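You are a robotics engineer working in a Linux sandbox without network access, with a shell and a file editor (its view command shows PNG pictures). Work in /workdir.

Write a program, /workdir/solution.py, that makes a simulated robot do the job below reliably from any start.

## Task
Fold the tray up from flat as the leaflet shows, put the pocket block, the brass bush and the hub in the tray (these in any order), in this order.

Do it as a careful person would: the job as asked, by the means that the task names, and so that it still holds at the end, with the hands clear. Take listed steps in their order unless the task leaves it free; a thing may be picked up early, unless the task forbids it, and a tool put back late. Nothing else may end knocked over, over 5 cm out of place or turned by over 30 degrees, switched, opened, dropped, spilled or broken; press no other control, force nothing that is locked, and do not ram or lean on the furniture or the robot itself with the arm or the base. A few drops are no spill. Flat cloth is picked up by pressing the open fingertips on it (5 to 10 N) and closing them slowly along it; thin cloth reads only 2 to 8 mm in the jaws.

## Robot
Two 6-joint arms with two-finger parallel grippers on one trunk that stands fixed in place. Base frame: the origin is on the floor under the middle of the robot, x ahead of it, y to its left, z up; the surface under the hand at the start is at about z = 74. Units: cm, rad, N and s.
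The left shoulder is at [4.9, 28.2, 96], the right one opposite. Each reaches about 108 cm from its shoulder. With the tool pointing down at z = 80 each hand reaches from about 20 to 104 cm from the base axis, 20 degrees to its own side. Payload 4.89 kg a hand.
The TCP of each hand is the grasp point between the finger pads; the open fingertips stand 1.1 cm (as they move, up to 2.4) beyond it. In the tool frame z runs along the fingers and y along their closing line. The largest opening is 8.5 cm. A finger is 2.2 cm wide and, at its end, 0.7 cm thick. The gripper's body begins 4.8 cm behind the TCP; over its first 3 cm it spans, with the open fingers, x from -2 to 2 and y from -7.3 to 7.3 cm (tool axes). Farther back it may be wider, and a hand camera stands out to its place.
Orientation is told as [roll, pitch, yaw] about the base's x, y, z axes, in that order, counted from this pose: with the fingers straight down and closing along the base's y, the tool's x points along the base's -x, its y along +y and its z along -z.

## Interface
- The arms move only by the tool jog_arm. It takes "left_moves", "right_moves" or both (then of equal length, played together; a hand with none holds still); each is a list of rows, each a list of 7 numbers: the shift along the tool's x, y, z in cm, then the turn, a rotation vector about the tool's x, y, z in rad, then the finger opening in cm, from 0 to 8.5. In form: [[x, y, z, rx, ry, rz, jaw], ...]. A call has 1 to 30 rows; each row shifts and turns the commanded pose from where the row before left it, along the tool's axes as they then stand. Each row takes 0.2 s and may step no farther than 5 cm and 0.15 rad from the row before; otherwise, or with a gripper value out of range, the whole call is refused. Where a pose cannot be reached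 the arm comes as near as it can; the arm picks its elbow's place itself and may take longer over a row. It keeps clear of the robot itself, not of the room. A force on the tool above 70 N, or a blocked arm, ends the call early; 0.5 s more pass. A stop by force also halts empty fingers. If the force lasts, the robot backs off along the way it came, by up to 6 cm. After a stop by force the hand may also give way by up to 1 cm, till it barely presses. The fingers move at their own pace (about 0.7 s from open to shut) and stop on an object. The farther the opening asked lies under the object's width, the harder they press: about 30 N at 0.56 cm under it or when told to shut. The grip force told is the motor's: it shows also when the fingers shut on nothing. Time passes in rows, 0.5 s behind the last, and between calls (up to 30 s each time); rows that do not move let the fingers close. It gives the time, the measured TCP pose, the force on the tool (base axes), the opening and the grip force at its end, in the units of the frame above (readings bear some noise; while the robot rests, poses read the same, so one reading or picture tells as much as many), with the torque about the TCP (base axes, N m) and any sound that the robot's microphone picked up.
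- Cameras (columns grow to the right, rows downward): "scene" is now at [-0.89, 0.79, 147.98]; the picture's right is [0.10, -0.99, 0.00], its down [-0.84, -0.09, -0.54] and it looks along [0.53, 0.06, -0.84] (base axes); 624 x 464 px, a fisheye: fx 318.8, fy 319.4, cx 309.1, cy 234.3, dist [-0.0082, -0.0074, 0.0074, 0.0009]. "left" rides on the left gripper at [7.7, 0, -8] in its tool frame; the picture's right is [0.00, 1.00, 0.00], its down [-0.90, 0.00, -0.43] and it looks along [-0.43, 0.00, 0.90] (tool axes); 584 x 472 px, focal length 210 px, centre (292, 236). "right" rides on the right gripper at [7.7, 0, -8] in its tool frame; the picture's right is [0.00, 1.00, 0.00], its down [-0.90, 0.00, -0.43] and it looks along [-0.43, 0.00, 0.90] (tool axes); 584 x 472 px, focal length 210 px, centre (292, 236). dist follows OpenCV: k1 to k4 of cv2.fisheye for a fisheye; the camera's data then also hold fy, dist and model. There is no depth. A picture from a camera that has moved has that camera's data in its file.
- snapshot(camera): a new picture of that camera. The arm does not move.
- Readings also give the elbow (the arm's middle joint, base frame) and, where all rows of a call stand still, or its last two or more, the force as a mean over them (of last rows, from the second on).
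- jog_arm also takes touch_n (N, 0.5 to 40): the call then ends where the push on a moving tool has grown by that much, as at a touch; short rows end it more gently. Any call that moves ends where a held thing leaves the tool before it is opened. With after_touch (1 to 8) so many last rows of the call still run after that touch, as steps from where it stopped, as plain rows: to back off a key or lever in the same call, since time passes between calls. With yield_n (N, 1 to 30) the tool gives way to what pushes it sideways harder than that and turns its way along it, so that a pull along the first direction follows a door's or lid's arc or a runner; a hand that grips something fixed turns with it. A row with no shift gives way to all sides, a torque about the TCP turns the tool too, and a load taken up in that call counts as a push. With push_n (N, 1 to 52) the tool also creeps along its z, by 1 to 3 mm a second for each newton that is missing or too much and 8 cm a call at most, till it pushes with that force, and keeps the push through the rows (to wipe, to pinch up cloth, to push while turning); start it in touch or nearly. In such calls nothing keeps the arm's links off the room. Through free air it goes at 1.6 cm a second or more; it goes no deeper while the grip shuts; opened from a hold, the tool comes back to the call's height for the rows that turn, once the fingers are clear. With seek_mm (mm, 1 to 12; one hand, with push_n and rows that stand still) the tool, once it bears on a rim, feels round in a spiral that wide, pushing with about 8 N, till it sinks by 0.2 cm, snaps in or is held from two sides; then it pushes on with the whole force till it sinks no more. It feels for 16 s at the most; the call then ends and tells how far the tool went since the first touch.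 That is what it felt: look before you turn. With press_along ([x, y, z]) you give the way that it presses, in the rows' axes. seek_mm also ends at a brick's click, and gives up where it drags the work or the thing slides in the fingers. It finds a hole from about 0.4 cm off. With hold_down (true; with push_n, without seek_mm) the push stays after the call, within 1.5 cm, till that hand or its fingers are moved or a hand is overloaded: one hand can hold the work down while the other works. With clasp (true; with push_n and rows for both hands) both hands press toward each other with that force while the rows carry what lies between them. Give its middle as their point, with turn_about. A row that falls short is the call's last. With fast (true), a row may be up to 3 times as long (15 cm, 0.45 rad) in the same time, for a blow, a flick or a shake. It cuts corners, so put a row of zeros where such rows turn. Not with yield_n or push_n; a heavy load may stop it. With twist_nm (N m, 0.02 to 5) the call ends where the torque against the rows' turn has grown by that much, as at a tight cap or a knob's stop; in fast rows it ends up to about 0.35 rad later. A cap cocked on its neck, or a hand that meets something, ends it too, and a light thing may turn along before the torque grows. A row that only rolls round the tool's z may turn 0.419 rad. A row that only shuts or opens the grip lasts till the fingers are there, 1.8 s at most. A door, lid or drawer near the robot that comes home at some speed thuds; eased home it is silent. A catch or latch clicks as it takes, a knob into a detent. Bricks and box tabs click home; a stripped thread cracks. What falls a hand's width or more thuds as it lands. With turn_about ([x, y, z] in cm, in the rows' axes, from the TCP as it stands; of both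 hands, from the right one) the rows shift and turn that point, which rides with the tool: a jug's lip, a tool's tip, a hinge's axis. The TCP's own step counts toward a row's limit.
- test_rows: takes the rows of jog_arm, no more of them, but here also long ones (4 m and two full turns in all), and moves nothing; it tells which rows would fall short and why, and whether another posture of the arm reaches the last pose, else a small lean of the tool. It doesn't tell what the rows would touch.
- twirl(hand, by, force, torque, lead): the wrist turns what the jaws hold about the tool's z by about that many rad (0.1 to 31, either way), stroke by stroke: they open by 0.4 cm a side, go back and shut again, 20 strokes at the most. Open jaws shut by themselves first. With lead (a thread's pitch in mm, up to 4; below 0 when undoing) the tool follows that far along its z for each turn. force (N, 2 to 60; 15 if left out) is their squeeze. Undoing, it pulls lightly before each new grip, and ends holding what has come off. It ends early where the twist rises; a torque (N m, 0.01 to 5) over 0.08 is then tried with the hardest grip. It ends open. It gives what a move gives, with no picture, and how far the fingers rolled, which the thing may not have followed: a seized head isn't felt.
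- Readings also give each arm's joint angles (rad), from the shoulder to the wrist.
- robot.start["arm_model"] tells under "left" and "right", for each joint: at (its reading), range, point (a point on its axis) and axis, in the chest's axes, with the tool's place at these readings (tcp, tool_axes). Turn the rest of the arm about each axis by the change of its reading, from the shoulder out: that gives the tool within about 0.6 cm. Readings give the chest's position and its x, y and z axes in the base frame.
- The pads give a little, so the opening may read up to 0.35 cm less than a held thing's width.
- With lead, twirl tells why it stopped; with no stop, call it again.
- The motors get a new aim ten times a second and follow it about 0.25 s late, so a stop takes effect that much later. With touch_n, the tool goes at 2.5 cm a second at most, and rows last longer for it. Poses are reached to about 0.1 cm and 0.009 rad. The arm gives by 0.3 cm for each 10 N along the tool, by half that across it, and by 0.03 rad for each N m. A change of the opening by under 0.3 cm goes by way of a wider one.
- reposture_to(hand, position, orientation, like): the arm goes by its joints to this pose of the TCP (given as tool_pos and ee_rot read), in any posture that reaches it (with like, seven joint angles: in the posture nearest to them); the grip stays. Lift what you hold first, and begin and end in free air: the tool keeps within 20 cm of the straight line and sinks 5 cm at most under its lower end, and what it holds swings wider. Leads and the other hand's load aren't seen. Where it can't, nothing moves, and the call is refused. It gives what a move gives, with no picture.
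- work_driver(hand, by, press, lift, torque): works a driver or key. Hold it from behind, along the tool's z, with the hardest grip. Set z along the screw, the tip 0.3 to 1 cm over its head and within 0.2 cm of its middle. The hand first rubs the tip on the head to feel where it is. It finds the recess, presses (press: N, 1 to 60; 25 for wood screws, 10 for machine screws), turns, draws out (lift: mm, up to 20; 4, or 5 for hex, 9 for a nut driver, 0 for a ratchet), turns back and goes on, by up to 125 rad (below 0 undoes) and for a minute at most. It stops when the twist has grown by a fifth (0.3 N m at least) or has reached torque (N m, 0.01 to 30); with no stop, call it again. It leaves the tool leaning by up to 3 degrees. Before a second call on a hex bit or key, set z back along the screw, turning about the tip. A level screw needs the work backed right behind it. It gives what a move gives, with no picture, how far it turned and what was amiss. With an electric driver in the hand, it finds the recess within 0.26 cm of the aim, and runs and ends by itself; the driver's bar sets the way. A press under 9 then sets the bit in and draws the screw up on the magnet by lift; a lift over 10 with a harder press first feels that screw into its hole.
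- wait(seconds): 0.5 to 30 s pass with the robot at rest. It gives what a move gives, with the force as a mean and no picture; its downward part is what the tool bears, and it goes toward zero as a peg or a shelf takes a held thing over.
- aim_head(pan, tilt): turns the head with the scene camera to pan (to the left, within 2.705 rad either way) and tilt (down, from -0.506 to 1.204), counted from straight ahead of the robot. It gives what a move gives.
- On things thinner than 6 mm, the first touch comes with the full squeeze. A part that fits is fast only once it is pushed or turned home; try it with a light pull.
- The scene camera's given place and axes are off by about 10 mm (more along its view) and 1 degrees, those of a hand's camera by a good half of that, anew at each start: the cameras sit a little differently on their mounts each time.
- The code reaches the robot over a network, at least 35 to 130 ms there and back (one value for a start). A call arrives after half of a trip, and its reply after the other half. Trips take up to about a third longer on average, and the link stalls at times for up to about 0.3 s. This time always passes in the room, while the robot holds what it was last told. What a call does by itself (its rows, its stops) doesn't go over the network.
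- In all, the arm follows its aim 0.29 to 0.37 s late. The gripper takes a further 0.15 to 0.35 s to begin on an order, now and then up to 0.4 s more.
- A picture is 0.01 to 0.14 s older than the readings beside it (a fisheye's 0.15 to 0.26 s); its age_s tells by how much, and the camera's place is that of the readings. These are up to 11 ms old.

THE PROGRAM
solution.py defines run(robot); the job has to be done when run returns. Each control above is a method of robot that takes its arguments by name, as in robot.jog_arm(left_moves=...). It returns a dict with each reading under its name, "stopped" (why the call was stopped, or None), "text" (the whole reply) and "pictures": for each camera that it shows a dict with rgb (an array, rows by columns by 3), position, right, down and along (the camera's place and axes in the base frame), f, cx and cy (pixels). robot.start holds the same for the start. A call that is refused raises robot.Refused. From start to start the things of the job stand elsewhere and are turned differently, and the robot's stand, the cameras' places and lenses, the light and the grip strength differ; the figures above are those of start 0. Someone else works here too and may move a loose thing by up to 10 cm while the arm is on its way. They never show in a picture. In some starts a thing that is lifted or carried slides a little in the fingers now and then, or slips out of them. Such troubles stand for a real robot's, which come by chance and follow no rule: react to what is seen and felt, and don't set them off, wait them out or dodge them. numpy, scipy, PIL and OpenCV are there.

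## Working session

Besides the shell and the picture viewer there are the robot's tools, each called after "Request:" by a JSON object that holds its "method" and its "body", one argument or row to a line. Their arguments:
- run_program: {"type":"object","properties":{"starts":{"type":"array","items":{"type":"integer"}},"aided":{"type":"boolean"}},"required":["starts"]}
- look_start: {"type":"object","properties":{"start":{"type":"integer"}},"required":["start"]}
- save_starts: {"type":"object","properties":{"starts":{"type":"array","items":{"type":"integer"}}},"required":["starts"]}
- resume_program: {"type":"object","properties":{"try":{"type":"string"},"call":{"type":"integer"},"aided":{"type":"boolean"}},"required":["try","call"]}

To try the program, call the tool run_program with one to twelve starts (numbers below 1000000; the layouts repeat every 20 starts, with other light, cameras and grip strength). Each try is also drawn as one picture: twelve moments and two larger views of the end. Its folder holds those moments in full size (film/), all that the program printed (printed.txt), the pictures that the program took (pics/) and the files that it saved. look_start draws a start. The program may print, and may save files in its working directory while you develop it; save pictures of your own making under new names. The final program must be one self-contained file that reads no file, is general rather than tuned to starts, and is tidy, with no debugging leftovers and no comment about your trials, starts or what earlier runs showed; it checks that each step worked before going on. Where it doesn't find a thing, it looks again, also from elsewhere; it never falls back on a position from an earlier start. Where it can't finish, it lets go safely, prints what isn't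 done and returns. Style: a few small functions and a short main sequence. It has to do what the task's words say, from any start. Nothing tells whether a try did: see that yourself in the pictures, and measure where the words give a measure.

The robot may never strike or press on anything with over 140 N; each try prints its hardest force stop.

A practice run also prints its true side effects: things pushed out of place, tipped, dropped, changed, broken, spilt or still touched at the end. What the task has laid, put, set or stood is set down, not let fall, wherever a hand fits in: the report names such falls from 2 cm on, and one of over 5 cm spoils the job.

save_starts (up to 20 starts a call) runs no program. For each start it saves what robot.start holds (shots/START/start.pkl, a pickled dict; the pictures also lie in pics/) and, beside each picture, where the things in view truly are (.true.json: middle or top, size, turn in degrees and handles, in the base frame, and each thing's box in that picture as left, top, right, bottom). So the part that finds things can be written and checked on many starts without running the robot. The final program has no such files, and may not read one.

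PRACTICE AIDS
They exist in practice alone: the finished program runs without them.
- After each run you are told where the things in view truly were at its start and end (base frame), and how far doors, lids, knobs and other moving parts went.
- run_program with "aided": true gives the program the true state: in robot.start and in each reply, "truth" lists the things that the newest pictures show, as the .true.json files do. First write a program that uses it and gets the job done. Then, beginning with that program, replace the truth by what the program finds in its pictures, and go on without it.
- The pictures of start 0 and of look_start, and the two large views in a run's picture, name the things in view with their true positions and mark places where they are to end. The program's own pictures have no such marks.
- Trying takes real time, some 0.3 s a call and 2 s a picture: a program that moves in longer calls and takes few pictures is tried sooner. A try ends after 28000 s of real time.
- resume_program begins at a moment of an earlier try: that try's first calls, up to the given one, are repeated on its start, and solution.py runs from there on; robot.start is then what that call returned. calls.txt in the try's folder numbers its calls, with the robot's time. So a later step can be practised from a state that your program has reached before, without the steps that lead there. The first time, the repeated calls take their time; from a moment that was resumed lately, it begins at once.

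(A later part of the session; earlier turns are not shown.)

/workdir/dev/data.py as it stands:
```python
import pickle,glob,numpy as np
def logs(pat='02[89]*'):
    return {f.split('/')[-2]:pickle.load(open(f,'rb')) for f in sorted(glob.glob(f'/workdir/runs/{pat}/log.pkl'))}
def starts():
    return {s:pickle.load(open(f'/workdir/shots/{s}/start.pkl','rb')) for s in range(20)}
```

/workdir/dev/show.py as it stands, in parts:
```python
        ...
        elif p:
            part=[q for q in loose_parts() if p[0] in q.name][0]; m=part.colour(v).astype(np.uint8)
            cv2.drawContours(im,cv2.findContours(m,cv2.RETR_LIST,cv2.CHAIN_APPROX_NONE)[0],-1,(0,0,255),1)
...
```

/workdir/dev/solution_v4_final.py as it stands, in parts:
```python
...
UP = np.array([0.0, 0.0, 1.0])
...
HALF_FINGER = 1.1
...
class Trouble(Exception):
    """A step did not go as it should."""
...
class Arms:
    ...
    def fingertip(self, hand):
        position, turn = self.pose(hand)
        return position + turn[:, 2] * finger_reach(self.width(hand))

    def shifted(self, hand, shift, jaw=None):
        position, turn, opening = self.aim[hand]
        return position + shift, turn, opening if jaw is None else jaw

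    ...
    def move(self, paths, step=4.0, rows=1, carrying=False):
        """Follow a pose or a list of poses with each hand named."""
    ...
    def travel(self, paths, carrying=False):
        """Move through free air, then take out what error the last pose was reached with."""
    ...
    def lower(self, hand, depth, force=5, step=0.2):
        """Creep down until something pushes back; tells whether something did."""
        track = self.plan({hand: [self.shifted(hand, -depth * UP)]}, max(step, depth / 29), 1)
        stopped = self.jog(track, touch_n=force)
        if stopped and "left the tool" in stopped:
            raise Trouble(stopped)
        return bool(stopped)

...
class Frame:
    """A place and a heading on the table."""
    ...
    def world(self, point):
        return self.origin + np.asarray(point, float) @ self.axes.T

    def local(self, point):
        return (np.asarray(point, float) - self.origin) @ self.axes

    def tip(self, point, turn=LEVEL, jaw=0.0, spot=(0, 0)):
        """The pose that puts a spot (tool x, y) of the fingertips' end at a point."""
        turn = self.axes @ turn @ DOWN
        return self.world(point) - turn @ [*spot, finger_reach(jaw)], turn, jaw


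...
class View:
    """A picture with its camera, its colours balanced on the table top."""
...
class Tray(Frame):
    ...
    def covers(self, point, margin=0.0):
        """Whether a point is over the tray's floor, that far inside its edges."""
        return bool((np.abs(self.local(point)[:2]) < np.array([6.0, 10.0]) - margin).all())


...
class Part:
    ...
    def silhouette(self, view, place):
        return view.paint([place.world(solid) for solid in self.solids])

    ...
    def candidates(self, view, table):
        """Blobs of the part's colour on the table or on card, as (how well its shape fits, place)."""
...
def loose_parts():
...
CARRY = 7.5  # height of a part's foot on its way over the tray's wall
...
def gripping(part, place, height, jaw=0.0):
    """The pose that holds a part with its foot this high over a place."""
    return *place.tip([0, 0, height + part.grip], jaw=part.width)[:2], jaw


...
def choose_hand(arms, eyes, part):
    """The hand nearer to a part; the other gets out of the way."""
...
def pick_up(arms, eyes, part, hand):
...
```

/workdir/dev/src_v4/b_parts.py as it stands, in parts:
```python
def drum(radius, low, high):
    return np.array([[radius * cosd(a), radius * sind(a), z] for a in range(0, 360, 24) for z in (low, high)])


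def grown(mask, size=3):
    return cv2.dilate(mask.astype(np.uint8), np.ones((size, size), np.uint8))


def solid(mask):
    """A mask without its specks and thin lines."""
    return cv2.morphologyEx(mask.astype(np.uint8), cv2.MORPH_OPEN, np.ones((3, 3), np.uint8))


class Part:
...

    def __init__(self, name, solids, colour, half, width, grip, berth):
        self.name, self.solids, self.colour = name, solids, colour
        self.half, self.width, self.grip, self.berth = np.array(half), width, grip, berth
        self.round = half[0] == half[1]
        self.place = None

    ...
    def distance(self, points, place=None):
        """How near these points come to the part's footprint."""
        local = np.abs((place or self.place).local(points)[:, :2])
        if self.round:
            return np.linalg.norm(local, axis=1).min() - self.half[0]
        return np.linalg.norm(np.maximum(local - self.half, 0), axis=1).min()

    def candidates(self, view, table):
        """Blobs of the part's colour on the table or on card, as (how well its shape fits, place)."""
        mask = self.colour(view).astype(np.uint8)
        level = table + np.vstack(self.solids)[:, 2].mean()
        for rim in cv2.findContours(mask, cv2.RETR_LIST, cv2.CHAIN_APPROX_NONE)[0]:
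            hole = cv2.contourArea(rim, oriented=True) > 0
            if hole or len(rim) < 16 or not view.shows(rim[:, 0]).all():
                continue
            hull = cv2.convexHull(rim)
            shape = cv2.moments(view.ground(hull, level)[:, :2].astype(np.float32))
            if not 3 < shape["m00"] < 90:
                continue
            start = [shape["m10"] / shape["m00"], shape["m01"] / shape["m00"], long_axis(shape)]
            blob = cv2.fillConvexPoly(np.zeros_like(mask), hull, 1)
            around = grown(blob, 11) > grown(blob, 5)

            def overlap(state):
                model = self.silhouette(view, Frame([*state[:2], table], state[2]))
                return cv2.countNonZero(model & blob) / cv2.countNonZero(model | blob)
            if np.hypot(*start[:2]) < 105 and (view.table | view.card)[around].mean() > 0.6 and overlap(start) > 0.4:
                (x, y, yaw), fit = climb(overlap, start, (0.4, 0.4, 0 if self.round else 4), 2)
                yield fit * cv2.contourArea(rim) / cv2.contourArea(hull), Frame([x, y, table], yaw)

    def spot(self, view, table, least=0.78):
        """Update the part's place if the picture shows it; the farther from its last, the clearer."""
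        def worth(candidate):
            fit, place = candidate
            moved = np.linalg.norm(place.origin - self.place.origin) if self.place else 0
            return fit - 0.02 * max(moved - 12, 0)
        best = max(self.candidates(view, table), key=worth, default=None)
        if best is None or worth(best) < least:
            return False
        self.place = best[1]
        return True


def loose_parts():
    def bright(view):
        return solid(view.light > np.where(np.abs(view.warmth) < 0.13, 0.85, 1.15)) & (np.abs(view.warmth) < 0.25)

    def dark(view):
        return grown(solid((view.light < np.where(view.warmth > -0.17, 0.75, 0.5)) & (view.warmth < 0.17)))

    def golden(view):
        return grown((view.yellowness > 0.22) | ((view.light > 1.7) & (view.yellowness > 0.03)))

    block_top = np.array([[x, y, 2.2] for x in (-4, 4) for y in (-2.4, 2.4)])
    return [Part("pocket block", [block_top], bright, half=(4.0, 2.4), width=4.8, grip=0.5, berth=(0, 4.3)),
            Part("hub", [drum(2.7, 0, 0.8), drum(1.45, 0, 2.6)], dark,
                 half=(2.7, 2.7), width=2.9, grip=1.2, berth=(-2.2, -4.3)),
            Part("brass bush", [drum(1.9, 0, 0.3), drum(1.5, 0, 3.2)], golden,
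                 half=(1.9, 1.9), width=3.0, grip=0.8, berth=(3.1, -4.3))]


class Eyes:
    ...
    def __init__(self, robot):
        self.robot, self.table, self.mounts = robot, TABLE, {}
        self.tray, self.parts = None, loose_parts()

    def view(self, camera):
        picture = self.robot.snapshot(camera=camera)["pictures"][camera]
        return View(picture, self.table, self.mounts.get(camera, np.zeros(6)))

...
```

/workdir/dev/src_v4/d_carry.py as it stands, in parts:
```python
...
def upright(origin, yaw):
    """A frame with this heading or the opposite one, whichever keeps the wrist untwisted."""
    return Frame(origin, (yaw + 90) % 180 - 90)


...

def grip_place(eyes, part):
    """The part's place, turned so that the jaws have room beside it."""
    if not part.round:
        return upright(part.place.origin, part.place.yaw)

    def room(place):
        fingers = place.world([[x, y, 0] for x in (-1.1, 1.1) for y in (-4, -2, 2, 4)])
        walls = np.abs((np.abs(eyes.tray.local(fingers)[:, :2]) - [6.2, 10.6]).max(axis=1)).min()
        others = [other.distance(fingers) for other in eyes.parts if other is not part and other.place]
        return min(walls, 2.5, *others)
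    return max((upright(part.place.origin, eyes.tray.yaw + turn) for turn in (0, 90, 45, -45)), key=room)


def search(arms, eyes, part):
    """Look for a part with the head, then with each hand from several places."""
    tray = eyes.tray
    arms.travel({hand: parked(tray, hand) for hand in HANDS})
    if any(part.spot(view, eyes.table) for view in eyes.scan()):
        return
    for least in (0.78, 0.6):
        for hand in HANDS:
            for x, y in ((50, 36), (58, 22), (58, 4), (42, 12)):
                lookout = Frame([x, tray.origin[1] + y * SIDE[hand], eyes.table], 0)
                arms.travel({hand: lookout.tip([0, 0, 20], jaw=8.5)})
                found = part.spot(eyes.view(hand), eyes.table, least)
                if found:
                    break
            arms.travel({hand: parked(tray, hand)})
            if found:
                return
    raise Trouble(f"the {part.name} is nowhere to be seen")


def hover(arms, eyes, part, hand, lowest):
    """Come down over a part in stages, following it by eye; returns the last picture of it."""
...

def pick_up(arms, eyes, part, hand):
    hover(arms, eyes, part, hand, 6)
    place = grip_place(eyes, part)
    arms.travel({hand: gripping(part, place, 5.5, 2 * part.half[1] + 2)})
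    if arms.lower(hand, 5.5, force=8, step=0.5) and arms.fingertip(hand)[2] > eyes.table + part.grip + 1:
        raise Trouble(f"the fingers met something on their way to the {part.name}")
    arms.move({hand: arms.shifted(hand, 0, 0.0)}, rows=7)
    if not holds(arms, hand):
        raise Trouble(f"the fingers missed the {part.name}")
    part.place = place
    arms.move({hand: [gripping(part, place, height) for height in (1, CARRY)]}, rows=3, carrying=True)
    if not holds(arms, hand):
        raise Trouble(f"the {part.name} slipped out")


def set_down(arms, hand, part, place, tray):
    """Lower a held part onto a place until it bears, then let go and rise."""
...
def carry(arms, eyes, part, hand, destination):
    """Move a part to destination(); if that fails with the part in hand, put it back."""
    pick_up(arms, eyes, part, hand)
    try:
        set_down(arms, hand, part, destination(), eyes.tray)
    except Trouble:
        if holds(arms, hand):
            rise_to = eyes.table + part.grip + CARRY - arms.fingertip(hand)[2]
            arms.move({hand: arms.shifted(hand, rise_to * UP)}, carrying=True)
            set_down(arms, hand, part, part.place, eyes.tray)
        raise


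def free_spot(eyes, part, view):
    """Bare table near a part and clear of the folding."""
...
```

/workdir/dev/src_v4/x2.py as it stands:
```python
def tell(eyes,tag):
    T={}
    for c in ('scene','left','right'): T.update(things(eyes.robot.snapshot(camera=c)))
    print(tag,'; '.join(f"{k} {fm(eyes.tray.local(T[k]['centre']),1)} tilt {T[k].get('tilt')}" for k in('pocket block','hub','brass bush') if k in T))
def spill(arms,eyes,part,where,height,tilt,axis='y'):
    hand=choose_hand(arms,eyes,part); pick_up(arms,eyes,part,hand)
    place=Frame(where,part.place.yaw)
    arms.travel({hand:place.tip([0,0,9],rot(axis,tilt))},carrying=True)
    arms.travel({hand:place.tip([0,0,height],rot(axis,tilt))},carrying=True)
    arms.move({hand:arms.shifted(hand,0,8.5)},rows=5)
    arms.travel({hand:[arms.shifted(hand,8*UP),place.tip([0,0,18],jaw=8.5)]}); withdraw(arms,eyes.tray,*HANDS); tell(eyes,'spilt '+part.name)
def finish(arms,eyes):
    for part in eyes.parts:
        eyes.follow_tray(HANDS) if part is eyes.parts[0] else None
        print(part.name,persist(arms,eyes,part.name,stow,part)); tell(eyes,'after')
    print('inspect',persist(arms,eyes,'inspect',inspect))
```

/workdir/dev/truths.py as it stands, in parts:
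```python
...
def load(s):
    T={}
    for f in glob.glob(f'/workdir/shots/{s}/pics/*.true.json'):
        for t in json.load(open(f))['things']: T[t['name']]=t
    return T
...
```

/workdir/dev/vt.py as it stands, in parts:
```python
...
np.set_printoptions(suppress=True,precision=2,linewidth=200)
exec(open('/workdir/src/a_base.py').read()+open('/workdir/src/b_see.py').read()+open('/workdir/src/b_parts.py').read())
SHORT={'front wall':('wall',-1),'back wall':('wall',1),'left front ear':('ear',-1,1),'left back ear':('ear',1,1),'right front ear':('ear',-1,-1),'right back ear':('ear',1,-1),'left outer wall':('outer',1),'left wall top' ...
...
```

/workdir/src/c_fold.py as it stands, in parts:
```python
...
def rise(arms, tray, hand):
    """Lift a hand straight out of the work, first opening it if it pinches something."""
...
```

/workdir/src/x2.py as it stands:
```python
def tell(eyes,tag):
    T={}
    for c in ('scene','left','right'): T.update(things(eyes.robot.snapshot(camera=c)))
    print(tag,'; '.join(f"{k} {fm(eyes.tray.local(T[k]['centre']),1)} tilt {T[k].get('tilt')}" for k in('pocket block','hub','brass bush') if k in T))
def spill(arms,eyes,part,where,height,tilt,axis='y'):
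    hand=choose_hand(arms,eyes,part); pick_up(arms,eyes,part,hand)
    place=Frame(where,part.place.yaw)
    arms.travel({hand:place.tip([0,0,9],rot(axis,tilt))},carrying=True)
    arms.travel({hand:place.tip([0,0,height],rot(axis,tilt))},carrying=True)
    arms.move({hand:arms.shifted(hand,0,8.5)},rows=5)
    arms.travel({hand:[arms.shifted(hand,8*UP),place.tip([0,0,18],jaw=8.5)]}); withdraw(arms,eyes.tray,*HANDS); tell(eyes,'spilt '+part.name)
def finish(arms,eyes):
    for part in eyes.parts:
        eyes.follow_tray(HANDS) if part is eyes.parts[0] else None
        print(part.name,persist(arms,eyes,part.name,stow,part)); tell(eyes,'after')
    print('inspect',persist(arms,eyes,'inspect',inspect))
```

```bash
cd /workdir && cat > src/x5.py <<'EOF'

_stow=stow; DONE=[]
def stow(arms,eyes,part):
    tray=eyes.tray
    if part.name not in DONE:
        DONE.append(part.name)
        case=0 if tray.yaw<-22 else 1
        where={'pocket block':[(0,14.5),(1,-2)],'hub':[(-3,-14.2),(-9.5,-6)],'brass bush':[(2,-6),(0,-13.5)]}[part.name][case]
        hand=choose_hand(arms,eyes,part); pick_up(arms,eyes,part,hand)
        arms.travel({hand:gripping(part,Frame(tray.world([*where,0]),tray.yaw+(8 if case==0 else 35)),CARRY)},carrying=True)
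        arms.move({hand:arms.shifted(hand,0,8.5)},rows=5)
        tell(eyes,'dropped '+part.name)
        raise Trouble('staged drop')
    return _stow(arms,eyes,part)
EOF
dev/build.sh z_log.py x2.py x5.py
```

```text
1306 ../solution.py
```

Request:
{"method": "run_program", "body": {
  "starts": [102,104],
  "aided": true
}}

```text
start 102: the program ran to its end; ended at 1767 s after 1346 calls; force stops 0; side effects: ds block was dropped, not set down; ds bush was dropped, not set down; ds hub was dropped, not set down; pocket block was let fall 6 cm into its place; brass bush was let fall 7 cm into its place; hub was let fall 7 cm into its place; picture: runs/054_start102/film.png
truly, at the start (base frame, cm): tray middle [58.9, 5.1, 74.1], turned -115.0 degrees; pocket block middle [59.9, 41.1, 75.1], turned 36.0 degrees; tray inside top [59.3, 5.0, 74.3], turned -115.0 degrees; brass bush middle [66.8, -32.1, 75.6], turned 154.0 degrees; hub middle [67.7, -23.1, 75.3], turned 56.0 degrees; tray left inner wall middle [67.0, 22.5, 74.1], turned to 0.0 degrees (shut 90.0, open 0.0); tray left wall top middle [65.8, 19.9, 74.1], turned to 0.0 degrees (shut 90.0, open 0.0); tray left outer wall middle [64.6, 17.3, 74.1], turned to 0.0 degrees (shut 90.0, open 0.0); tray left back ear middle [72.3, 13.5, 74.1], turned to 0.0 degrees (shut 90.0, open 0.0); tray left front ear middle [56.7, 20.7, 74.1], turned to 0.0 degrees (shut 90.0, open 0.0); tray right back ear middle [61.1, -10.4, 74.1], turned to 0.0 degrees (shut 90.0, open 0.0); tray leaflet middle [88.2, -10.4, 87.3], turned -75.0 degrees; tray right inner wall middle [50.8, -12.2, 74.1], turned to 0.0 degrees (shut 90.0, open 0.0); sticky notes middle [95.0, -41.0, 74.5], turned -76.0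 degrees; tray right wall top middle [52.0, -9.6, 74.1], turned to 0.0 degrees (shut 90.0, open 0.0); tray back wall middle [66.8, 1.5, 74.1], turned to 0.0 degrees (shut 90.0, open 0.0)
truly, at the end (base frame, cm): tray middle [58.8, 5.5, 74.1], turned -116.0 degrees; pocket block middle [64.7, 18.1, 75.1], turned -18.0 degrees; tray inside top [59.1, 5.3, 74.3], turned -116.0 degrees; brass bush middle [57.8, -0.8, 75.9], turned 161.0 degrees; hub middle [49.9, -6.2, 75.3], turned 56.0 degrees; tray right wall top middle [54.2, -4.0, 79.2], turned to 91.3 degrees (shut 90.0, open 0.0); tray right back ear middle [57.4, -5.5, 76.7], turned to 89.5 degrees (shut 90.0, open 0.0); tray right outer wall middle [54.0, -4.3, 76.7], turned to 89.4 degrees (shut 90.0, open 0.0); tray right inner wall middle [54.3, -3.6, 76.7], turned to 87.9 degrees (shut 90.0, open 0.0); tray left front ear middle [60.2, 16.5, 76.6], turned to 89.5 degrees (shut 90.0, open 0.0); tray left wall top middle [63.3, 15.0, 79.2], turned to 93.0 degrees (shut 90.0, open 0.0); tray left outer wall middle [63.5, 15.2, 76.7], turned to 89.4 degrees (shut 90.0, open 0.0); tray left inner wall middle [63.2, 14.6, 76.7], turned to 86.2 degrees (shut 90.0, open 0.0); tray left back ear middle [66.5, 13.4, 76.7], turned to 89.5 degrees (shut 90.0, open 0.0); tray front wall middle [53.2, 8.2, 76.7], turned to 89.2 degrees (shut 90.0, open 0.0); tray back wall middle [64.4, 2.7, 76.7], turned to 87.2 degrees (shut 90.0, open 0.0)
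truly, parts that move: tray left inner wall turns from 90 (shut) to 0 (open) degrees: 0 at the start, 0 to 98.9 on the way, 86.2 at the end; tray left wall top turns from 90 (shut) to 0 (open) degrees: 0 at the start, 0 to 98.6 on the way, 93 at the end; tray left outer wall turns from 90 (shut) to 0 (open) degrees: 0 at the start, -0.1 to 90.4 on the way, 89.4 at the end; tray left back ear turns from 90 (shut) to 0 (open) degrees: 0 at the start, 0 to 152.9 on the way, 89.5 at the end; tray left front ear turns from 90 (shut) to 0 (open) degrees: 0 at the start, -0.7 to 148.5 on the way, 89.5 at the end; tray right back ear turns from 90 (shut) to 0 (open) degrees: 0 at the start, 0 to 147.4 on the way, 89.5 at the end; tray right inner wall turns from 90 (shut) to 0 (open) degrees: 0 at the start, 0 to 109.6 on the way, 87.9 at the end; tray right wall top turns from 90 (shut) to 0 (open) degrees: 0 at the start, 0 to 98.5 on the way, 91.3 at the end
dropped pocket block pocket block -0.2 14.4 1.1 tilt 0; hub 20.3 -21.3 1.3 tilt 0; brass bush 23.4 -29.8 1.6 tilt 0
put the pocket block in the tray: staged drop
put the pocket block in the tray: the fingers met something on their way to the pocket block
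put the pocket block in the tray: the fingers met something on their way to the pocket block
put the pocket block in the tray: the fingers met something on their way to the pocket block
dropped hub pocket block -0.1 14.2 1.1 tilt 0; hub -3.0 -14.2 1.3 tilt 0; brass bush 23.5 -30.2 1.6 tilt 0
put the hub in the tray: staged drop
put the hub in the tray: the hub cannot be followed
put the hub in the tray: the hub cannot be followed
put the hub in the tray: the hub cannot be followed
dropped brass bush pocket block -0.1 14.1 1.1 tilt 0; hub -2.8 -14.2 1.3 tilt 0; brass bush 2.0 -6.0 1.9 tilt 0
put the brass bush in the tray: staged drop
put the brass bush in the tray: the brass bush is nowhere to be seen
put the brass bush in the tray: the brass bush is nowhere to be seen
put the brass bush in the tray: the brass bush is nowhere to be seen
check the filled tray: the fingers met something on their way to the pocket block
check the filled tray: the fingers met something on their way to the pocket block
check the filled tray: the fingers met something on their way to the pocket block
check the filled tray: the fingers met something on their way to the pocket block
Not done: put the pocket block in the tray; put the hub in the tray; put the brass bush in the tray; check the filled tray

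start 104: the program ran to its end; ended at 1351 s after 909 calls; force stops 0; side effects: ds block was dropped, not set down; ds hub was dropped, not set down; pocket block was let fall 6 cm into its place; hub was let fall 7 cm into its place; picture: runs/054_start104/film.png
truly, at the start (base frame, cm): tray middle [58.2, -3.8, 74.1], turned -88.0 degrees; pocket block middle [58.0, 29.7, 75.1], turned -92.0 degrees; tray inside top [58.6, -3.7, 74.3], turned -88.0 degrees; brass bush middle [41.8, -29.3, 75.6], turned 44.0 degrees; hub middle [53.8, -32.4, 75.3], turned -133.0 degrees; tray left back ear middle [66.2, 9.8, 74.1], turned to 0.0 degrees (shut 90.0, open 0.0); tray left wall top middle [57.5, 12.5, 74.1], turned to 0.0 degrees (shut 90.0, open 0.0); tray left inner wall middle [57.4, 15.3, 74.1], turned to 0.0 degrees (shut 90.0, open 0.0); tray left outer wall middle [57.7, 9.6, 74.1], turned to 0.0 degrees (shut 90.0, open 0.0); tray leaflet middle [83.0, -5.7, 87.3], turned -85.0 degrees; tray back wall middle [66.9, -3.4, 74.1], turned to 0.0 degrees (shut 90.0, open 0.0); tray left front ear middle [49.1, 9.1, 74.1], turned to 0.0 degrees (shut 90.0, open 0.0); tray right inner wall middle [59.0, -22.9, 74.1], turned to 0.0 degrees (shut 90.0, open 0.0); tray right wall top middle [58.9, -20.0, 74.1], turned to 0.0 degrees (shut 90.0, open 0.0); tray right front ear middle [50.2, -17.3, 74.1], turned to 0.0 degrees (shut 90.0, open 0.0); tray front wall middle [49.5, -4.1, 74.1], turned to 0.0 degrees (shut 90.0, open 0.0)
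truly, at the end (base frame, cm): tray middle [58.0, -3.7, 74.1], turned -87.0 degrees; pocket block middle [59.1, -5.9, 75.4], turned -143.0 degrees; tray inside top [58.4, -3.7, 74.3], turned -87.0 degrees; brass bush middle [61.3, -10.4, 76.0], turned -147.0 degrees; hub middle [49.3, -10.6, 75.3], turned -99.0 degrees; tray left wall top middle [57.6, 6.8, 79.3], turned to 88.3 degrees (shut 90.0, open 0.0); tray right wall top middle [58.5, -14.3, 79.2], turned to 94.3 degrees (shut 90.0, open 0.0); tray left outer wall middle [57.5, 7.1, 76.7], turned to 89.4 degrees (shut 90.0, open 0.0); tray right outer wall middle [58.5, -14.6, 76.7], turned to 89.5 degrees (shut 90.0, open 0.0); tray left inner wall middle [57.6, 6.4, 76.8], turned to 90.9 degrees (shut 90.0, open 0.0); tray right inner wall middle [58.5, -13.9, 76.7], turned to 84.8 degrees (shut 90.0, open 0.0); tray front wall middle [51.9, -4.0, 76.7], turned to 91.3 degrees (shut 90.0, open 0.0); duct tape middle [79.0, 53.0, 76.4], turned -90.0 degrees; tray back wall middle [64.1, -3.5, 76.7], turned to 91.3 degrees (shut 90.0, open 0.0); calculator middle [85.0, -56.0, 75.0], turned -100.0 degrees
truly, parts that move: tray left back ear turns from 90 (shut) to 0 (open) degrees: 0 at the start, 0 to 151.3 on the way, 89.5 at the end; tray left wall top turns from 90 (shut) to 0 (open) degrees: 0 at the start, 0 to 98.6 on the way, 88.3 at the end; tray left inner wall turns from 90 (shut) to 0 (open) degrees: 0 at the start, 0 to 108.2 on the way, 90.9 at the end; tray left outer wall turns from 90 (shut) to 0 (open) degrees: 0 at the start, -0.2 to 90.5 on the way, 89.4 at the end; tray back wall turns from 90 (shut) to 0 (open) degrees: 0 at the start, 0 to 132.8 on the way, 91.3 at the end; tray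 left front ear turns from 90 (shut) to 0 (open) degrees: 0 at the start, -0.9 to 147.5 on the way, 89.5 at the end; tray right inner wall turns from 90 (shut) to 0 (open) degrees: 0 at the start, 0 to 99.1 on the way, 84.8 at the end; tray right wall top turns from 90 (shut) to 0 (open) degrees: 0 at the start, 0 to 99.1 on the way, 94.3 at the end
dropped pocket block pocket block 0.9 -2.2 1.4 tilt 0; hub -5.6 -28.4 1.3 tilt 0; brass bush -17.4 -24.7 1.6 tilt 0
put the pocket block in the tray: staged drop
put the pocket block in the tray: the pocket block is nowhere to be seen
put the pocket block in the tray: the pocket block is nowhere to be seen
put the pocket block in the tray: the pocket block is nowhere to be seen
dropped hub pocket block 0.9 -2.2 1.4 tilt 0; hub -9.1 -6.4 1.3 tilt 0; brass bush -17.4 -24.8 1.6 tilt 0
put the hub in the tray: staged drop
put the hub in the tray: the hub cannot be followed
put the hub in the tray: the hub cannot be followed
put the hub in the tray: the hub cannot be followed
dropped brass bush pocket block 0.9 -2.2 1.4 tilt 0; hub -9.1 -6.4 1.3 tilt 0; brass bush -0.1 -13.4 1.6 tilt 0
put the brass bush in the tray: staged drop
put the brass bush in the tray: the brass bush did not come to rest where it should
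put the brass bush in the tray: the brass bush did not come to rest where it should
check the filled tray: the pocket block is nowhere to be seen
check the filled tray: the pocket block is nowhere to be seen
check the filled tray: the pocket block is nowhere to be seen
check the filled tray: the pocket block is nowhere to be seen
Not done: put the pocket block in the tray; put the hub in the tray; check the filled tray
```

```bash
cd /workdir && grep "PART hub" runs/054_start102/trace.txt | head -8 | cut -c1-120; grep "PART hub" runs/054_start104/trace.txt | head -8 | cut -c1-120; grep "PART pocket" runs/054_start104/trace.txt | sed -n 3,12p | cut -c1-120;  grep "PART pocket" runs/054_start102/trace.txt | sed -n 3,8p | cut -c1-120; grep "PART brass" runs/054_start104/trace.txt | sed -n 3,9p | cut -c1-120
```

```text
325 PART hub True fits 0.92 67.6 -23.2 err -0.10 -0.11 yaw -84 z 75.3 tilt 0
327 PART hub True fits 0.93 67.6 -23.3 err -0.13 -0.21 yaw -80 z 75.3 tilt 0
340 PART hub False fits  67.6 -23.3 err 17.67 -17.11 yaw -82 z 75.3 tilt 0
369 PART hub False fits  67.6 -23.3 err 17.67 -17.11 yaw -82 z 75.3 tilt 0
371 PART hub False fits  67.6 -23.3 err 17.67 -17.11 yaw -82 z 75.3 tilt 0
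373 PART hub False fits 0.69 67.6 -23.3 err 17.67 -17.11 yaw -82 z 75.3 tilt 0
375 PART hub False fits 0.77 67.6 -23.3 err 17.67 -17.11 yaw -82 z 75.3 tilt 0
378 PART hub False fits 0.69 67.6 -23.3 err 17.67 -17.11 yaw -82 z 75.3 tilt 0
  2 PART hub True fits 0.91 54.0 -34.4 err 0.25 -2.01 yaw -76 z 75.3 tilt 0
412 PART hub True fits 0.93 53.8 -32.6 err -0.03 -0.16 yaw -47 z 75.3 tilt 0
414 PART hub True fits 0.94 53.8 -32.6 err -0.02 -0.16 yaw -46 z 75.3 tilt 0
427 PART hub True fits 0.89 49.3 -10.7 err 0.01 -0.13 yaw 5 z 75.3 tilt 0
429 PART hub True fits 0.71 49.2 -10.7 err -0.06 -0.05 yaw 39 z 75.3 tilt 0
431 PART hub False fits 0.58 49.2 -10.7 err -0.06 -0.05 yaw 39 z 75.3 tilt 0
435 PART hub True fits 0.80 50.1 -12.0 err 0.82 -1.44 yaw -79 z 75.3 tilt 0
437 PART hub True fits 0.90 49.3 -10.7 err -0.04 -0.12 yaw -74 z 75.3 tilt 0
249 PART pocket block True fits 0.96 58.0 29.7 err -0.04 0.04 yaw -0 z 75.1 tilt 0
262 PART pocket block False fits  58.0 29.7 err -1.14 35.64 yaw 51 z 75.4 tilt 0
291 PART pocket block False fits 0.89 58.0 29.7 err -1.14 35.64 yaw 51 z 75.4 tilt 0
293 PART pocket block False fits 0.92 58.0 29.7 err -1.14 35.64 yaw 51 z 75.4 tilt 0
295 PART pocket block False fits 0.94 58.0 29.7 err -1.14 35.64 yaw 51 z 75.4 tilt 0
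297 PART pocket block False fits  58.0 29.7 err -1.14 35.64 yaw 51 z 75.4 tilt 0
300 PART pocket block False fits 0.93 0.64 58.0 29.7 err -1.14 35.64 yaw 51 z 75.4 tilt 0
302 PART pocket block False fits 0.93 0.64 58.0 29.7 err -1.14 35.64 yaw 51 z 75.4 tilt 0
304 PART pocket block False fits 0.94 58.0 29.7 err -1.14 35.64 yaw 51 z 75.4 tilt 0
306 PART pocket block False fits 0.88 0.77 58.0 29.7 err -1.14 35.64 yaw 51 z 75.4 tilt 0
246 PART pocket block True fits 0.96 59.9 41.1 err 0.01 -0.02 yaw -1 z 75.1 tilt 0
248 PART pocket block True fits 0.95 59.9 41.1 err 0.00 0.01 yaw -0 z 75.1 tilt 0
261 PART pocket block False fits  59.9 41.1 err -4.80 23.11 yaw 54 z 75.1 tilt 0
290 PART pocket block True fits 0.86 64.6 18.0 err -0.09 0.01 yaw -2 z 75.1 tilt 0
293 PART pocket block True fits 0.94 64.8 18.0 err 0.07 -0.01 yaw -1 z 75.1 tilt 0
295 PART pocket block True fits 0.94 64.8 18.0 err 0.06 0.01 yaw 0 z 75.1 tilt 0
560 PART brass bush True fits 0.92 41.9 -29.4 err 0.07 -0.11 yaw -40 z 75.6 tilt 0
574 PART brass bush False fits  41.9 -29.4 err -16.73 -12.21 yaw 89 z 75.6 tilt 0
603 PART brass bush False fits  41.9 -29.4 err -16.73 -12.21 yaw 89 z 75.6 tilt 0
605 PART brass bush False fits  41.9 -29.4 err -16.73 -12.21 yaw 89 z 75.6 tilt 0
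607 PART brass bush False fits 0.55 41.9 -29.4 err -16.73 -12.21 yaw 89 z 75.6 tilt 0
609 PART brass bush False fits  41.9 -29.4 err -16.73 -12.21 yaw 89 z 75.6 tilt 0
612 PART brass bush True fits 0.80 58.8 -17.2 err 0.18 0.05 yaw -39 z 75.6 tilt 0
```

```bash
cd /workdir && grep "PART hub True" runs/054_start102/trace.txt | sed -n 3,9p | cut -c1-100; grep -A3 "PART hub True" runs/054_start102/trace.txt | grep "PART hub False" | sed -n 1,4p | cut -c1-100; python dev/show.py 3 0.8 054_start104:{427,429,431}:hub 054_start102:375:hub 054_start102:$(grep -A3 "PART hub True" runs/054_start102/trace.txt | grep "PART hub False" | sed -n 2p | awk '{print $1}'):hub 054_start104:607:bush
```

```text
382 PART hub True fits 0.90 49.9 -6.2 err -0.01 -0.02 yaw -83 z 75.3 tilt 0
385 PART hub False fits 0.35 49.9 -6.2 err -0.01 -0.02 yaw -83 z 75.3 tilt 0Traceback (most recent call last):
  File "/workdir/dev/show.py", line 11, in <module>
    run,n,*p=a.split(':'); e=entry(run,int(n)); v=View(e['pic'],e['table'],e['mount'])
                                       ~~~^^^
ValueError: invalid literal for int() with base 10: ''
```

View /workdir/mine/m.png

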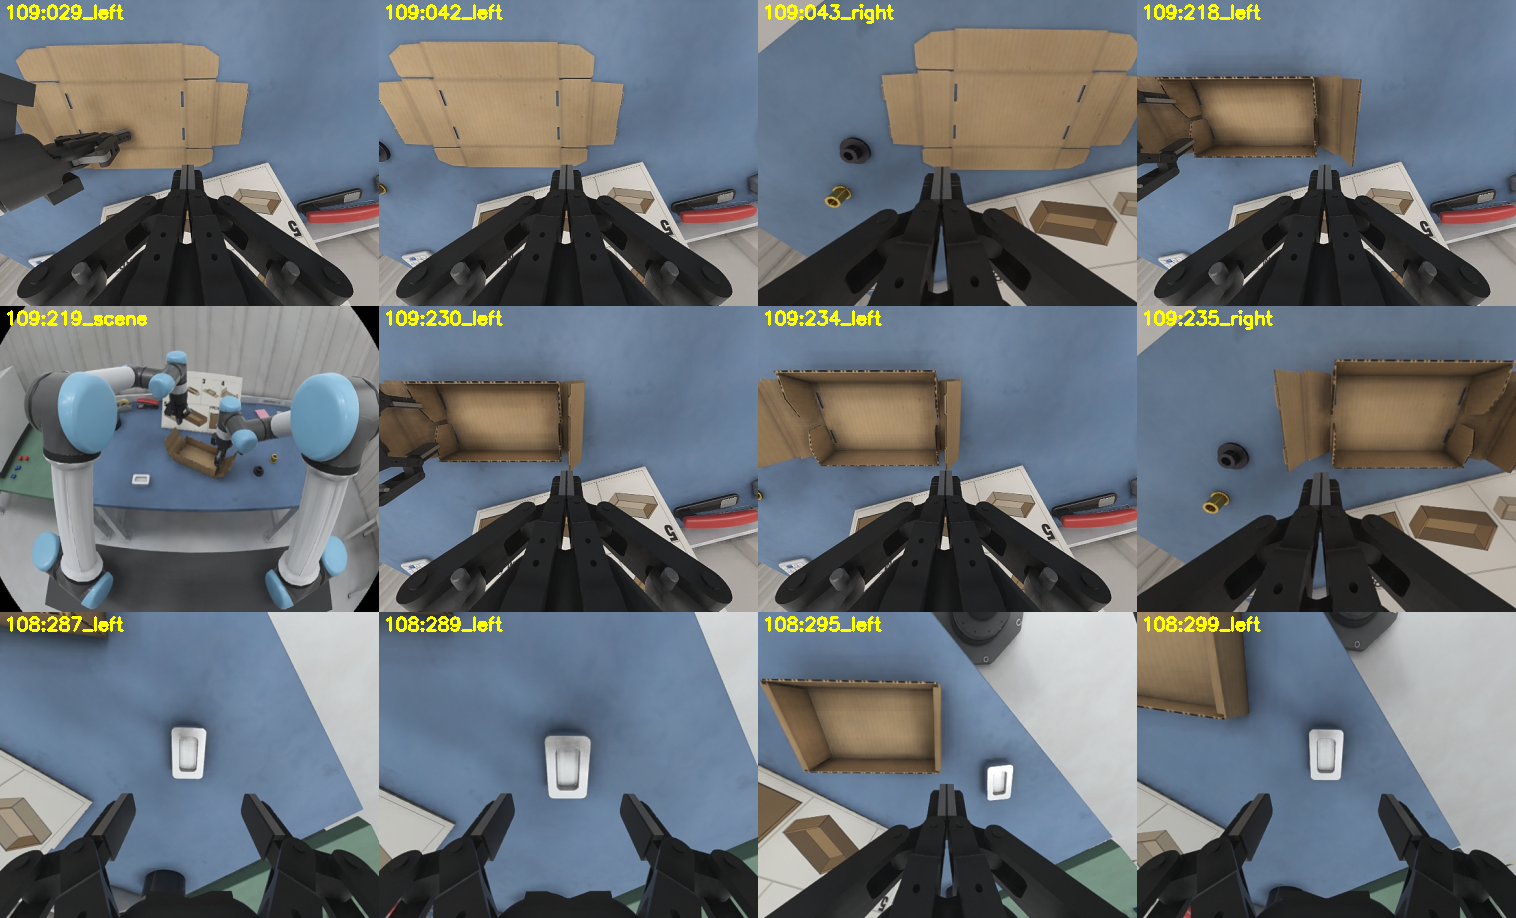

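```bash
cd /workdir && python dev/show.py 3 0.8 054_start104:{427,429,431}:hub 054_start102:{382,385}:hub 054_start104:607:bush
```

```text
(no output)
```

View /workdir/mine/m.png

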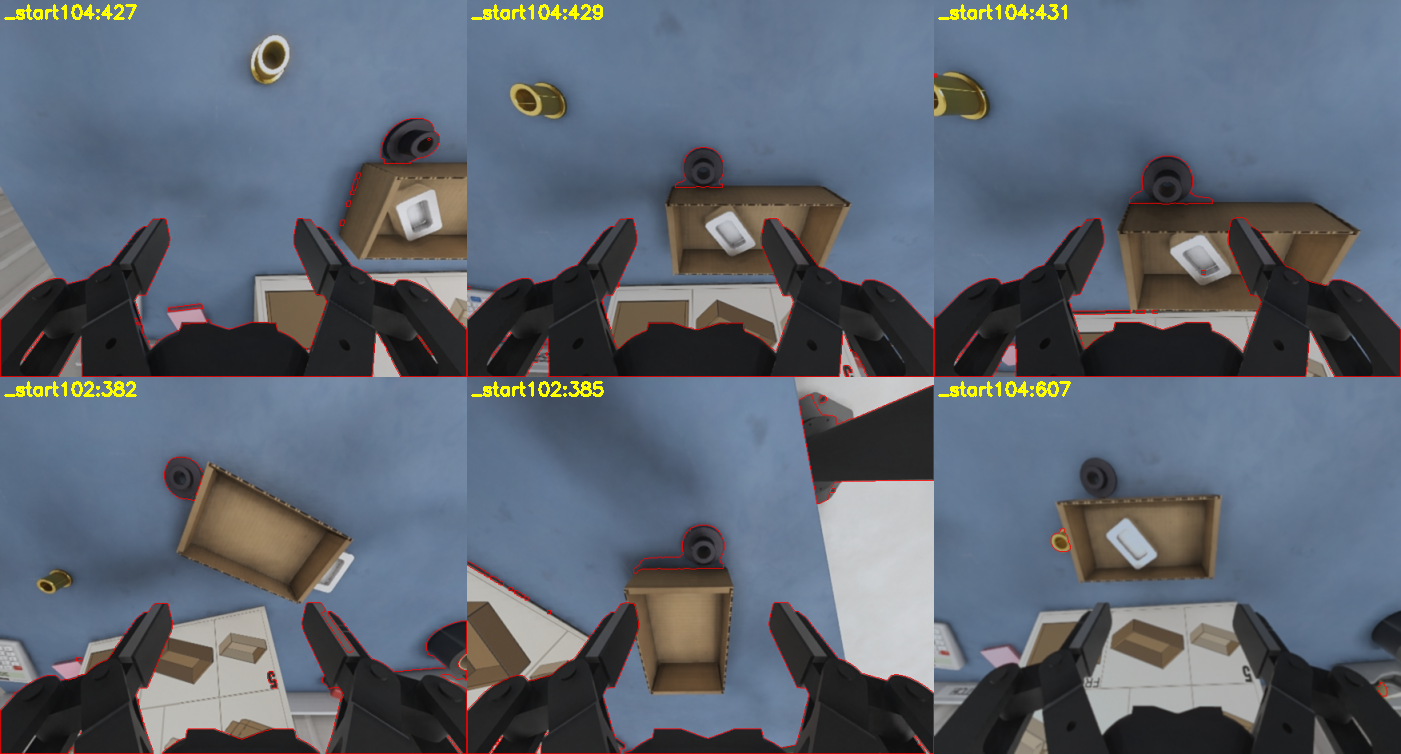

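```bash
cd /workdir && cat > dev/e2.py <<'EOF'
exec(open('/workdir/dev/vt.py').read())
import pickle,glob
from multiprocessing import Pool
def one(f):
    L=pickle.load(open(f,'rb')); out=[]; hubw=[]
    for e in L[::1 if '054' in f else 2][:130]:
        v=View(e['pic'],e['table'],e['mount'])
        for p in loose_parts():
            t=e['truth'].get(p.name)
            for fit,pl in p.candidates(v,e['table']):
                err=np.linalg.norm(pl.origin[:2]-t['centre'][:2]) if t else -1
                out.append((f.split('/')[1],e['n'],e['cam'],p.name,fit,err,pl.origin[:2].round()))
            if t and p.name=='hub' and e['cam']!='scene' and t['centre'][2]<76:
                m=p.silhouette(v,Frame([*t['centre'][:2],t['centre'][2]-1.3],0)); m=cv2.erode(m,np.ones((5,5),np.uint8))>0
                if m.sum()>300 and (v.light[m]<0.75).mean()>0.9: hubw.append((f.split('/')[1],e['n'],*np.percentile(v.warmth[m],[5,50]),np.median(v.light[m])))
    return out,hubw
if __name__=='__main__':
    R=Pool(8).map(one,sorted(glob.glob('runs/04[2349]_*/log.pkl'))+sorted(glob.glob('runs/054*/log.pkl')))
    pickle.dump(R,open('mine/e2.pkl','wb'))
    C=sum((r[0] for r in R),[]); H=sum((r[1] for r in R),[])
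    for n in ('pocket block','hub','brass bush'):
        bad=sorted([c for c in C if c[3]==n and (c[5]>4 or c[5]<0)],key=lambda c:-c[4])
        print(n,len(bad),[(c[0][10:],c[1],c[2][0],round(c[4],2),round(c[5]),*map(int,c[6])) for c in bad[:9]])
    print('hub warmth p5',np.percentile([h[2] for h in H],[0,2,10,50,90]).round(2),'median',np.percentile([h[3] for h in H],[0,2,10,50,90]).round(2),'light',np.percentile([h[4] for h in H],[0,10,50,90]).round(2))
    for run,n,px in(('054_start104',431,(245,248)),('054_start102',385,(230,235))):
        e=[x for x in pickle.load(open(f'runs/{run}/log.pkl','rb')) if x['n']==n][0]; v=View(e['pic'],e['table'],e['mount'])
        print(v.warmth[px[1]-6:px[1]+4:2,px[0]].round(2),v.light[px[1]-6:px[1]+4:2,px[0]].round(2),[h[2:] for h in H if h[0]==run and h[1]==n])
EOF
time python dev/e2.py
```

```text
pocket block 173 [('04', 414, 'r', 0.79, 23, 74, -24), ('04', 306, 'r', 0.77, 43, 87, -39), ('02', 454, 's', 0.68, 66, 95, -40), ('02', 394, 's', 0.67, 66, 95, -40), ('02', 270, 's', 0.67, 66, 95, -40), ('2', 2, 's', 0.67, 89, 94, -41), ('02', 408, 's', 0.67, 66, 94, -41), ('02', 434, 's', 0.67, 66, 95, -40), ('02', 414, 's', 0.65, 66, 95, -40)]
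hub 28 [('4', 47, 'r', 0.48, 27, 58, 4), ('4', 47, 'r', 0.48, 27, 58, 4), ('7', 52, 'r', 0.45, 43, 41, 4), ('7', 97, 'r', 0.45, 42, 45, 4), ('7', 140, 'r', 0.44, 42, 45, 4), ('1', 47, 'r', 0.43, 38, 53, 16), ('9', 75, 'l', 0.43, 25, 58, -9), ('7', 38, 's', 0.42, 74, 96, 29), ('1', 91, 'r', 0.42, 36, 57, 15)]
brass bush 14 [('2', 2, 's', 0.66, 113, 4, 62), ('9', 2, 's', 0.62, 96, 4, 65), ('02', 2, 's', 0.5, 115, 3, 64), ('02', 450, 's', 0.44, 112, 5, 60), ('02', 430, 's', 0.44, 112, 5, 61), ('02', 345, 's', 0.43, 111, 5, 60), ('02', 410, 's', 0.41, 111, 5, 60), ('02', 390, 's', 0.41, 111, 5, 60), ('02', 266, 's', 0.41, 111, 5, 60)]
hub warmth p5 [-0.39 -0.36 -0.25 -0.16 -0.01] median [-0.35 -0.09 -0.09 -0.06  0.01] light [0.16 0.29 0.34 0.44]
[-0.34 -0.34 -0.34 -0.33 -0.33] [0.58 0.57 0.54 0.52 0.49] [(np.float64(-0.13936197757720947), np.float64(-0.07285833358764648), np.float64(0.37415348115514535))]
[-0.27 -0.28 -0.27 -0.27 -0.2 ] [0.45 0.41 0.39 0.37 0.33] [(np.float64(-0.09406465291976929), np.float64(-0.05160713195800781), np.float64(0.4194834036905257))]
real	0m43.701s
user	1m14.044s
sys	0m5.276s
```

```bash
cd /workdir && python3 - <<'EOF'
def sub(p,old,new):
    s=open(p).read(); assert s.count(old)==1,(p,old,s.count(old)); open(p,'w').write(s.replace(old,new))
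p='src/b_parts.py'
sub(p,'''    def __init__(self, name, solids, colour, half, width, grip, berth):
        self.name, self.solids, self.colour = name, solids, colour
''','''    def __init__(self, name, solids, colours, half, width, grip, berth):
        self.name, self.solids, self.colours = name, solids, colours
''')
sub(p,'''        mask = self.colour(view).astype(np.uint8)
        level = table + np.vstack(self.solids)[:, 2].mean()
        for rim in cv2.findContours(mask, cv2.RETR_LIST, cv2.CHAIN_APPROX_NONE)[0]:
''','''        masks = [colour(view).astype(np.uint8) for colour in self.colours]
        level = table + np.vstack(self.solids)[:, 2].mean()
        for rim in (rim for mask in masks for rim in cv2.findContours(mask, cv2.RETR_LIST, cv2.CHAIN_APPROX_NONE)[0]):
''')
sub(p,"np.zeros_like(mask), hull, 1)","np.zeros(view.shape, np.uint8), hull, 1)")
sub(p,'''        """Update the part's place if the picture shows it; the farther from its last, the clearer."""
''','''        """Update the part's place if the picture shows it; far from its last, it has to be clearer."""
''')
sub(p,'''            return fit - 0.02 * max(moved - 12, 0)
''','''            return fit if fit > 0.85 else fit - 0.02 * max(moved - 12, 0)
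''')
sub(p,'''    def dark(view):
        return grown(solid((view.light < np.where(view.warmth > -0.17, 0.75, 0.5)) & (view.warmth < 0.17)))
''','''    def dark(view):
        return grown(solid((view.light < np.where(view.warmth > -0.17, 0.75, 0.5)) & (view.warmth < 0.17)))

    def grey(view):  # leaves out deep shadow on the table, which stays blue
        return grown(solid((view.light < 0.75) & (np.abs(view.warmth) < 0.17)))
''')
sub(p,"[block_top], bright,","[block_top], [bright],")
sub(p,"drum(1.45, 0, 2.6)], dark,","drum(1.45, 0, 2.6)], [dark, grey],")
sub(p,"drum(1.5, 0, 3.2)], golden,","drum(1.5, 0, 3.2)], [golden],")

p='src/d_carry.py'
s=open(p).read(); a=s.index("def grip_place"); b=s.index("def search")
s=s[:a]+'''def jaw_room(eyes, part, place):
    """How far fingers astride a part at this place keep from the tray's walls and the other parts."""
    span = place.world([[x, y, 0] for x in (-HALF_FINGER, HALF_FINGER) for y in range(-4, 5)])
    walls = np.abs((np.abs(eyes.tray.local(span)[:, :2]) - [6.2, 10.6]).max(axis=1)).min()
    others = [other.distance(span) for other in eyes.parts if other is not part and other.place]
    return min(walls, 2.5, *others)


def grip_place(eyes, part):
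    """The part's place; that of a round one is turned so that the jaws have most room."""
    headings = eyes.tray.yaw + np.array([0, 90, 45, -45]) if part.round else [part.place.yaw]
    return max((upright(part.place.origin, yaw) for yaw in headings), key=lambda place: jaw_room(eyes, part, place))


'''+s[b:]
open(p,'w').write(s)
sub(p,'''def pick_up(arms, eyes, part, hand):
    hover(arms, eyes, part, hand, 6)
    place = grip_place(eyes, part)
''','''def draw_clear(arms, eyes, block, hand):
    """With shut fingers in its pocket, slide the block sideways to where the jaws have more room."""
    place = grip_place(eyes, block)
    goal = max((Frame(place.world([0, y, 0]), place.yaw) for y in (-3.5, 3.5)),
               key=lambda goal: jaw_room(eyes, block, goal))
    arms.travel({hand: [place.tip([0, 0, z]) for z in (CARRY, 3.5)]})
    if not arms.lower(hand, 3.2, force=4) or arms.fingertip(hand)[2] > eyes.table + 2:
        raise Trouble("the fingers missed the block's pocket")
    way = goal.origin - place.origin
    arms.move({hand: [arms.shifted(hand, shift + 0.3 * UP) for shift in (0, way, 0.85 * way)]}, step=0.4)
    rise(arms, eyes.tray, hand)
    block.place = goal


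def pick_up(arms, eyes, part, hand):
    hover(arms, eyes, part, hand, 6)
    if not part.round and jaw_room(eyes, part, part.place) < 1.5:
        draw_clear(arms, eyes, part, hand)
        hover(arms, eyes, part, hand, 6)
    place = grip_place(eyes, part)
''')
sub(p,'''            set_down(arms, hand, part, part.place, eyes.tray)
        raise
''','''            set_down(arms, hand, part, part.place, eyes.tray)
        else:  # the first place to look for it is under the hand
            part.place = Frame([*arms.fingertip(hand)[:2], eyes.table], part.place.yaw)
        raise
''')
EOF
sed -i 's/m=part.colour(v)/m=part.colours[-1](v)/' dev/show.py; dev/build.sh; head -5 dev/vt.py; cp mine/e2.pkl mine/e2_old.pkl; python dev/e2.py | cut -c1-420 | head -3
python - <<'EOF'
import pickle,numpy as np
def best(f):
    B={}
    for r in pickle.load(open(f,'rb')):
        for c in r[0]:
            if c[3]=='hub' and 0<=c[5]<4 and c[2]!='scene':
                k=(c[0],c[1],c[2]); B[k]=max(B.get(k,(0,0)),(c[4],c[5]))
    return B
A,B=best('/workdir/mine/e2_old.pkl'),best('/workdir/mine/e2.pkl')
for n,D in(('old',A),('new',B)):
    v=np.array(list(D.values())); g=v[v[:,0]>0.6]; print(n,len(v),'fit>0.78',(v[:,0]>0.78).sum(),'fit>.6',len(g),'err pct',np.percentile(g[:,1],[50,90,99,100]).round(2))
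print([(k[1],round(A.get(k,(0,))[0],2),round(B[k][0],2),round(B[k][1],2)) for k in B if '054' in k[0] and B[k][0]-A.get(k,(0,))[0]>0.1][:14])
EOF
```

```text
1246 ../solution.py
import sys,time; sys.path.insert(0,'/workdir/dev')
from data import *
np.set_printoptions(suppress=True,precision=2,linewidth=200)
exec(open('/workdir/src/a_base.py').read()+open('/workdir/src/b_see.py').read()+open('/workdir/src/b_parts.py').read())
SHORT={'front wall':('wall',-1),'back wall':('wall',1),'left front ear':('ear',-1,1),'left back ear':('ear',1,1),'right front ear':('ear',-1,-1),'right back ear':('ear',1,-1),'left outer wall':('outer',1),'left wall top':('top',1),'left inner wall':('inner',1),'right outer wall':('outer',-1),'right wall top':('top',-1),'right inner wall':('inner',-1)}
pocket block 173 [('04', 414, 'r', 0.79, 23, 74, -24), ('04', 306, 'r', 0.77, 43, 87, -39), ('02', 454, 's', 0.68, 66, 95, -40), ('02', 394, 's', 0.67, 66, 95, -40), ('02', 270, 's', 0.67, 66, 95, -40), ('2', 2, 's', 0.67, 89, 94, -41), ('02', 408, 's', 0.67, 66, 94, -41), ('02', 434, 's', 0.67, 66, 95, -40), ('02', 414, 's', 0.65, 66, 95, -40)]
hub 79 [('4', 47, 'r', 0.48, 27, 58, 4), ('4', 47, 'r', 0.48, 27, 58, 4), ('4', 47, 'r', 0.48, 27, 58, 4), ('4', 47, 'r', 0.48, 27, 58, 4), ('4', 252, 'l', 0.47, 81, 89, 53), ('02', 450, 's', 0.46, 64, 100, 33), ('7', 52, 'r', 0.45, 43, 41, 4), ('7', 52, 'r', 0.45, 43, 41, 4), ('7', 97, 'r', 0.45, 42, 45, 4)]
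brass bush 14 [('2', 2, 's', 0.66, 113, 4, 62), ('9', 2, 's', 0.62, 96, 4, 65), ('02', 2, 's', 0.5, 115, 3, 64), ('02', 450, 's', 0.44, 112, 5, 60), ('02', 430, 's', 0.44, 112, 5, 61), ('02', 345, 's', 0.43, 111, 5, 60), ('02', 410, 's', 0.41, 111, 5, 60), ('02', 390, 's', 0.41, 111, 5, 60), ('02', 266, 's', 0.41, 111, 5, 60)]
old 384 fit>0.78 364 fit>.6 376 err pct [0.18 0.38 1.05 1.54]
new 385 fit>0.78 376 fit>.6 384 err pct [0.17 0.37 1.19 1.71]
[(360, 0.8, 0.93, np.float64(0.23)), (366, 0.59, 0.87, np.float64(0.14)), (378, 0.69, 0.92, np.float64(0.27)), (385, 0.35, 0.9, np.float64(0.07)), (405, 0.37, 0.9, np.float64(0.1)), (425, 0.36, 0.92, np.float64(0.05)), (445, 0.35, 0.89, np.float64(0.12)), (429, 0.71, 0.94, np.float64(0.14)), (431, 0.58, 0.94, np.float64(0.16)), (439, 0.75, 0.94, np.float64(0.12)), (441, 0.52, 0.94, np.float64(0.14)), (449, 0.72, 0.94, np.float64(0.16)), (451, 0.55, 0.93, np.float64(0.14))]
```

```bash
cd /workdir && cat > src/x5.py <<'EOF'

_set=set_down; DONE=[]
CASES={(58.9,5.1):[(0,14.5,8),(-3,-14.2,0),(2,-6,0)],(58.2,-3.8):[(1,-2,35),(-9.5,-6,0),(0,-13.5,0)],
       (50.4,0):[(2.9,0,90),(9.5,0,0),(8.7,5,0)],(48,-2.9):[(9.3,0,90),(2.7,-6.7,0),(-8.7,3,0)]}
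def set_down(arms,hand,part,place,tray):
    if part.name not in DONE and tray.covers(place.origin):
        DONE.append(part.name)
        x,y,a=CASES[min(CASES,key=lambda k:np.linalg.norm(tray.origin[:2]-k))][['pocket block','hub','brass bush'].index(part.name)]
        arms.travel({hand:gripping(part,upright(tray.world([x,y,0]),tray.yaw+a),CARRY)},carrying=True)
        arms.move({hand:arms.shifted(hand,0,part.width+1.5)},rows=5)
        arms.move({hand:arms.shifted(hand,UP,0)},rows=5)
        tell(G['eyes'],'dropped '+part.name)
        raise Trouble('staged drop')
    return _set(arms,hand,part,place,tray)
EOF
dev/build.sh z_log.py x2.py x5.py
```

```text
1329 ../solution.py
```

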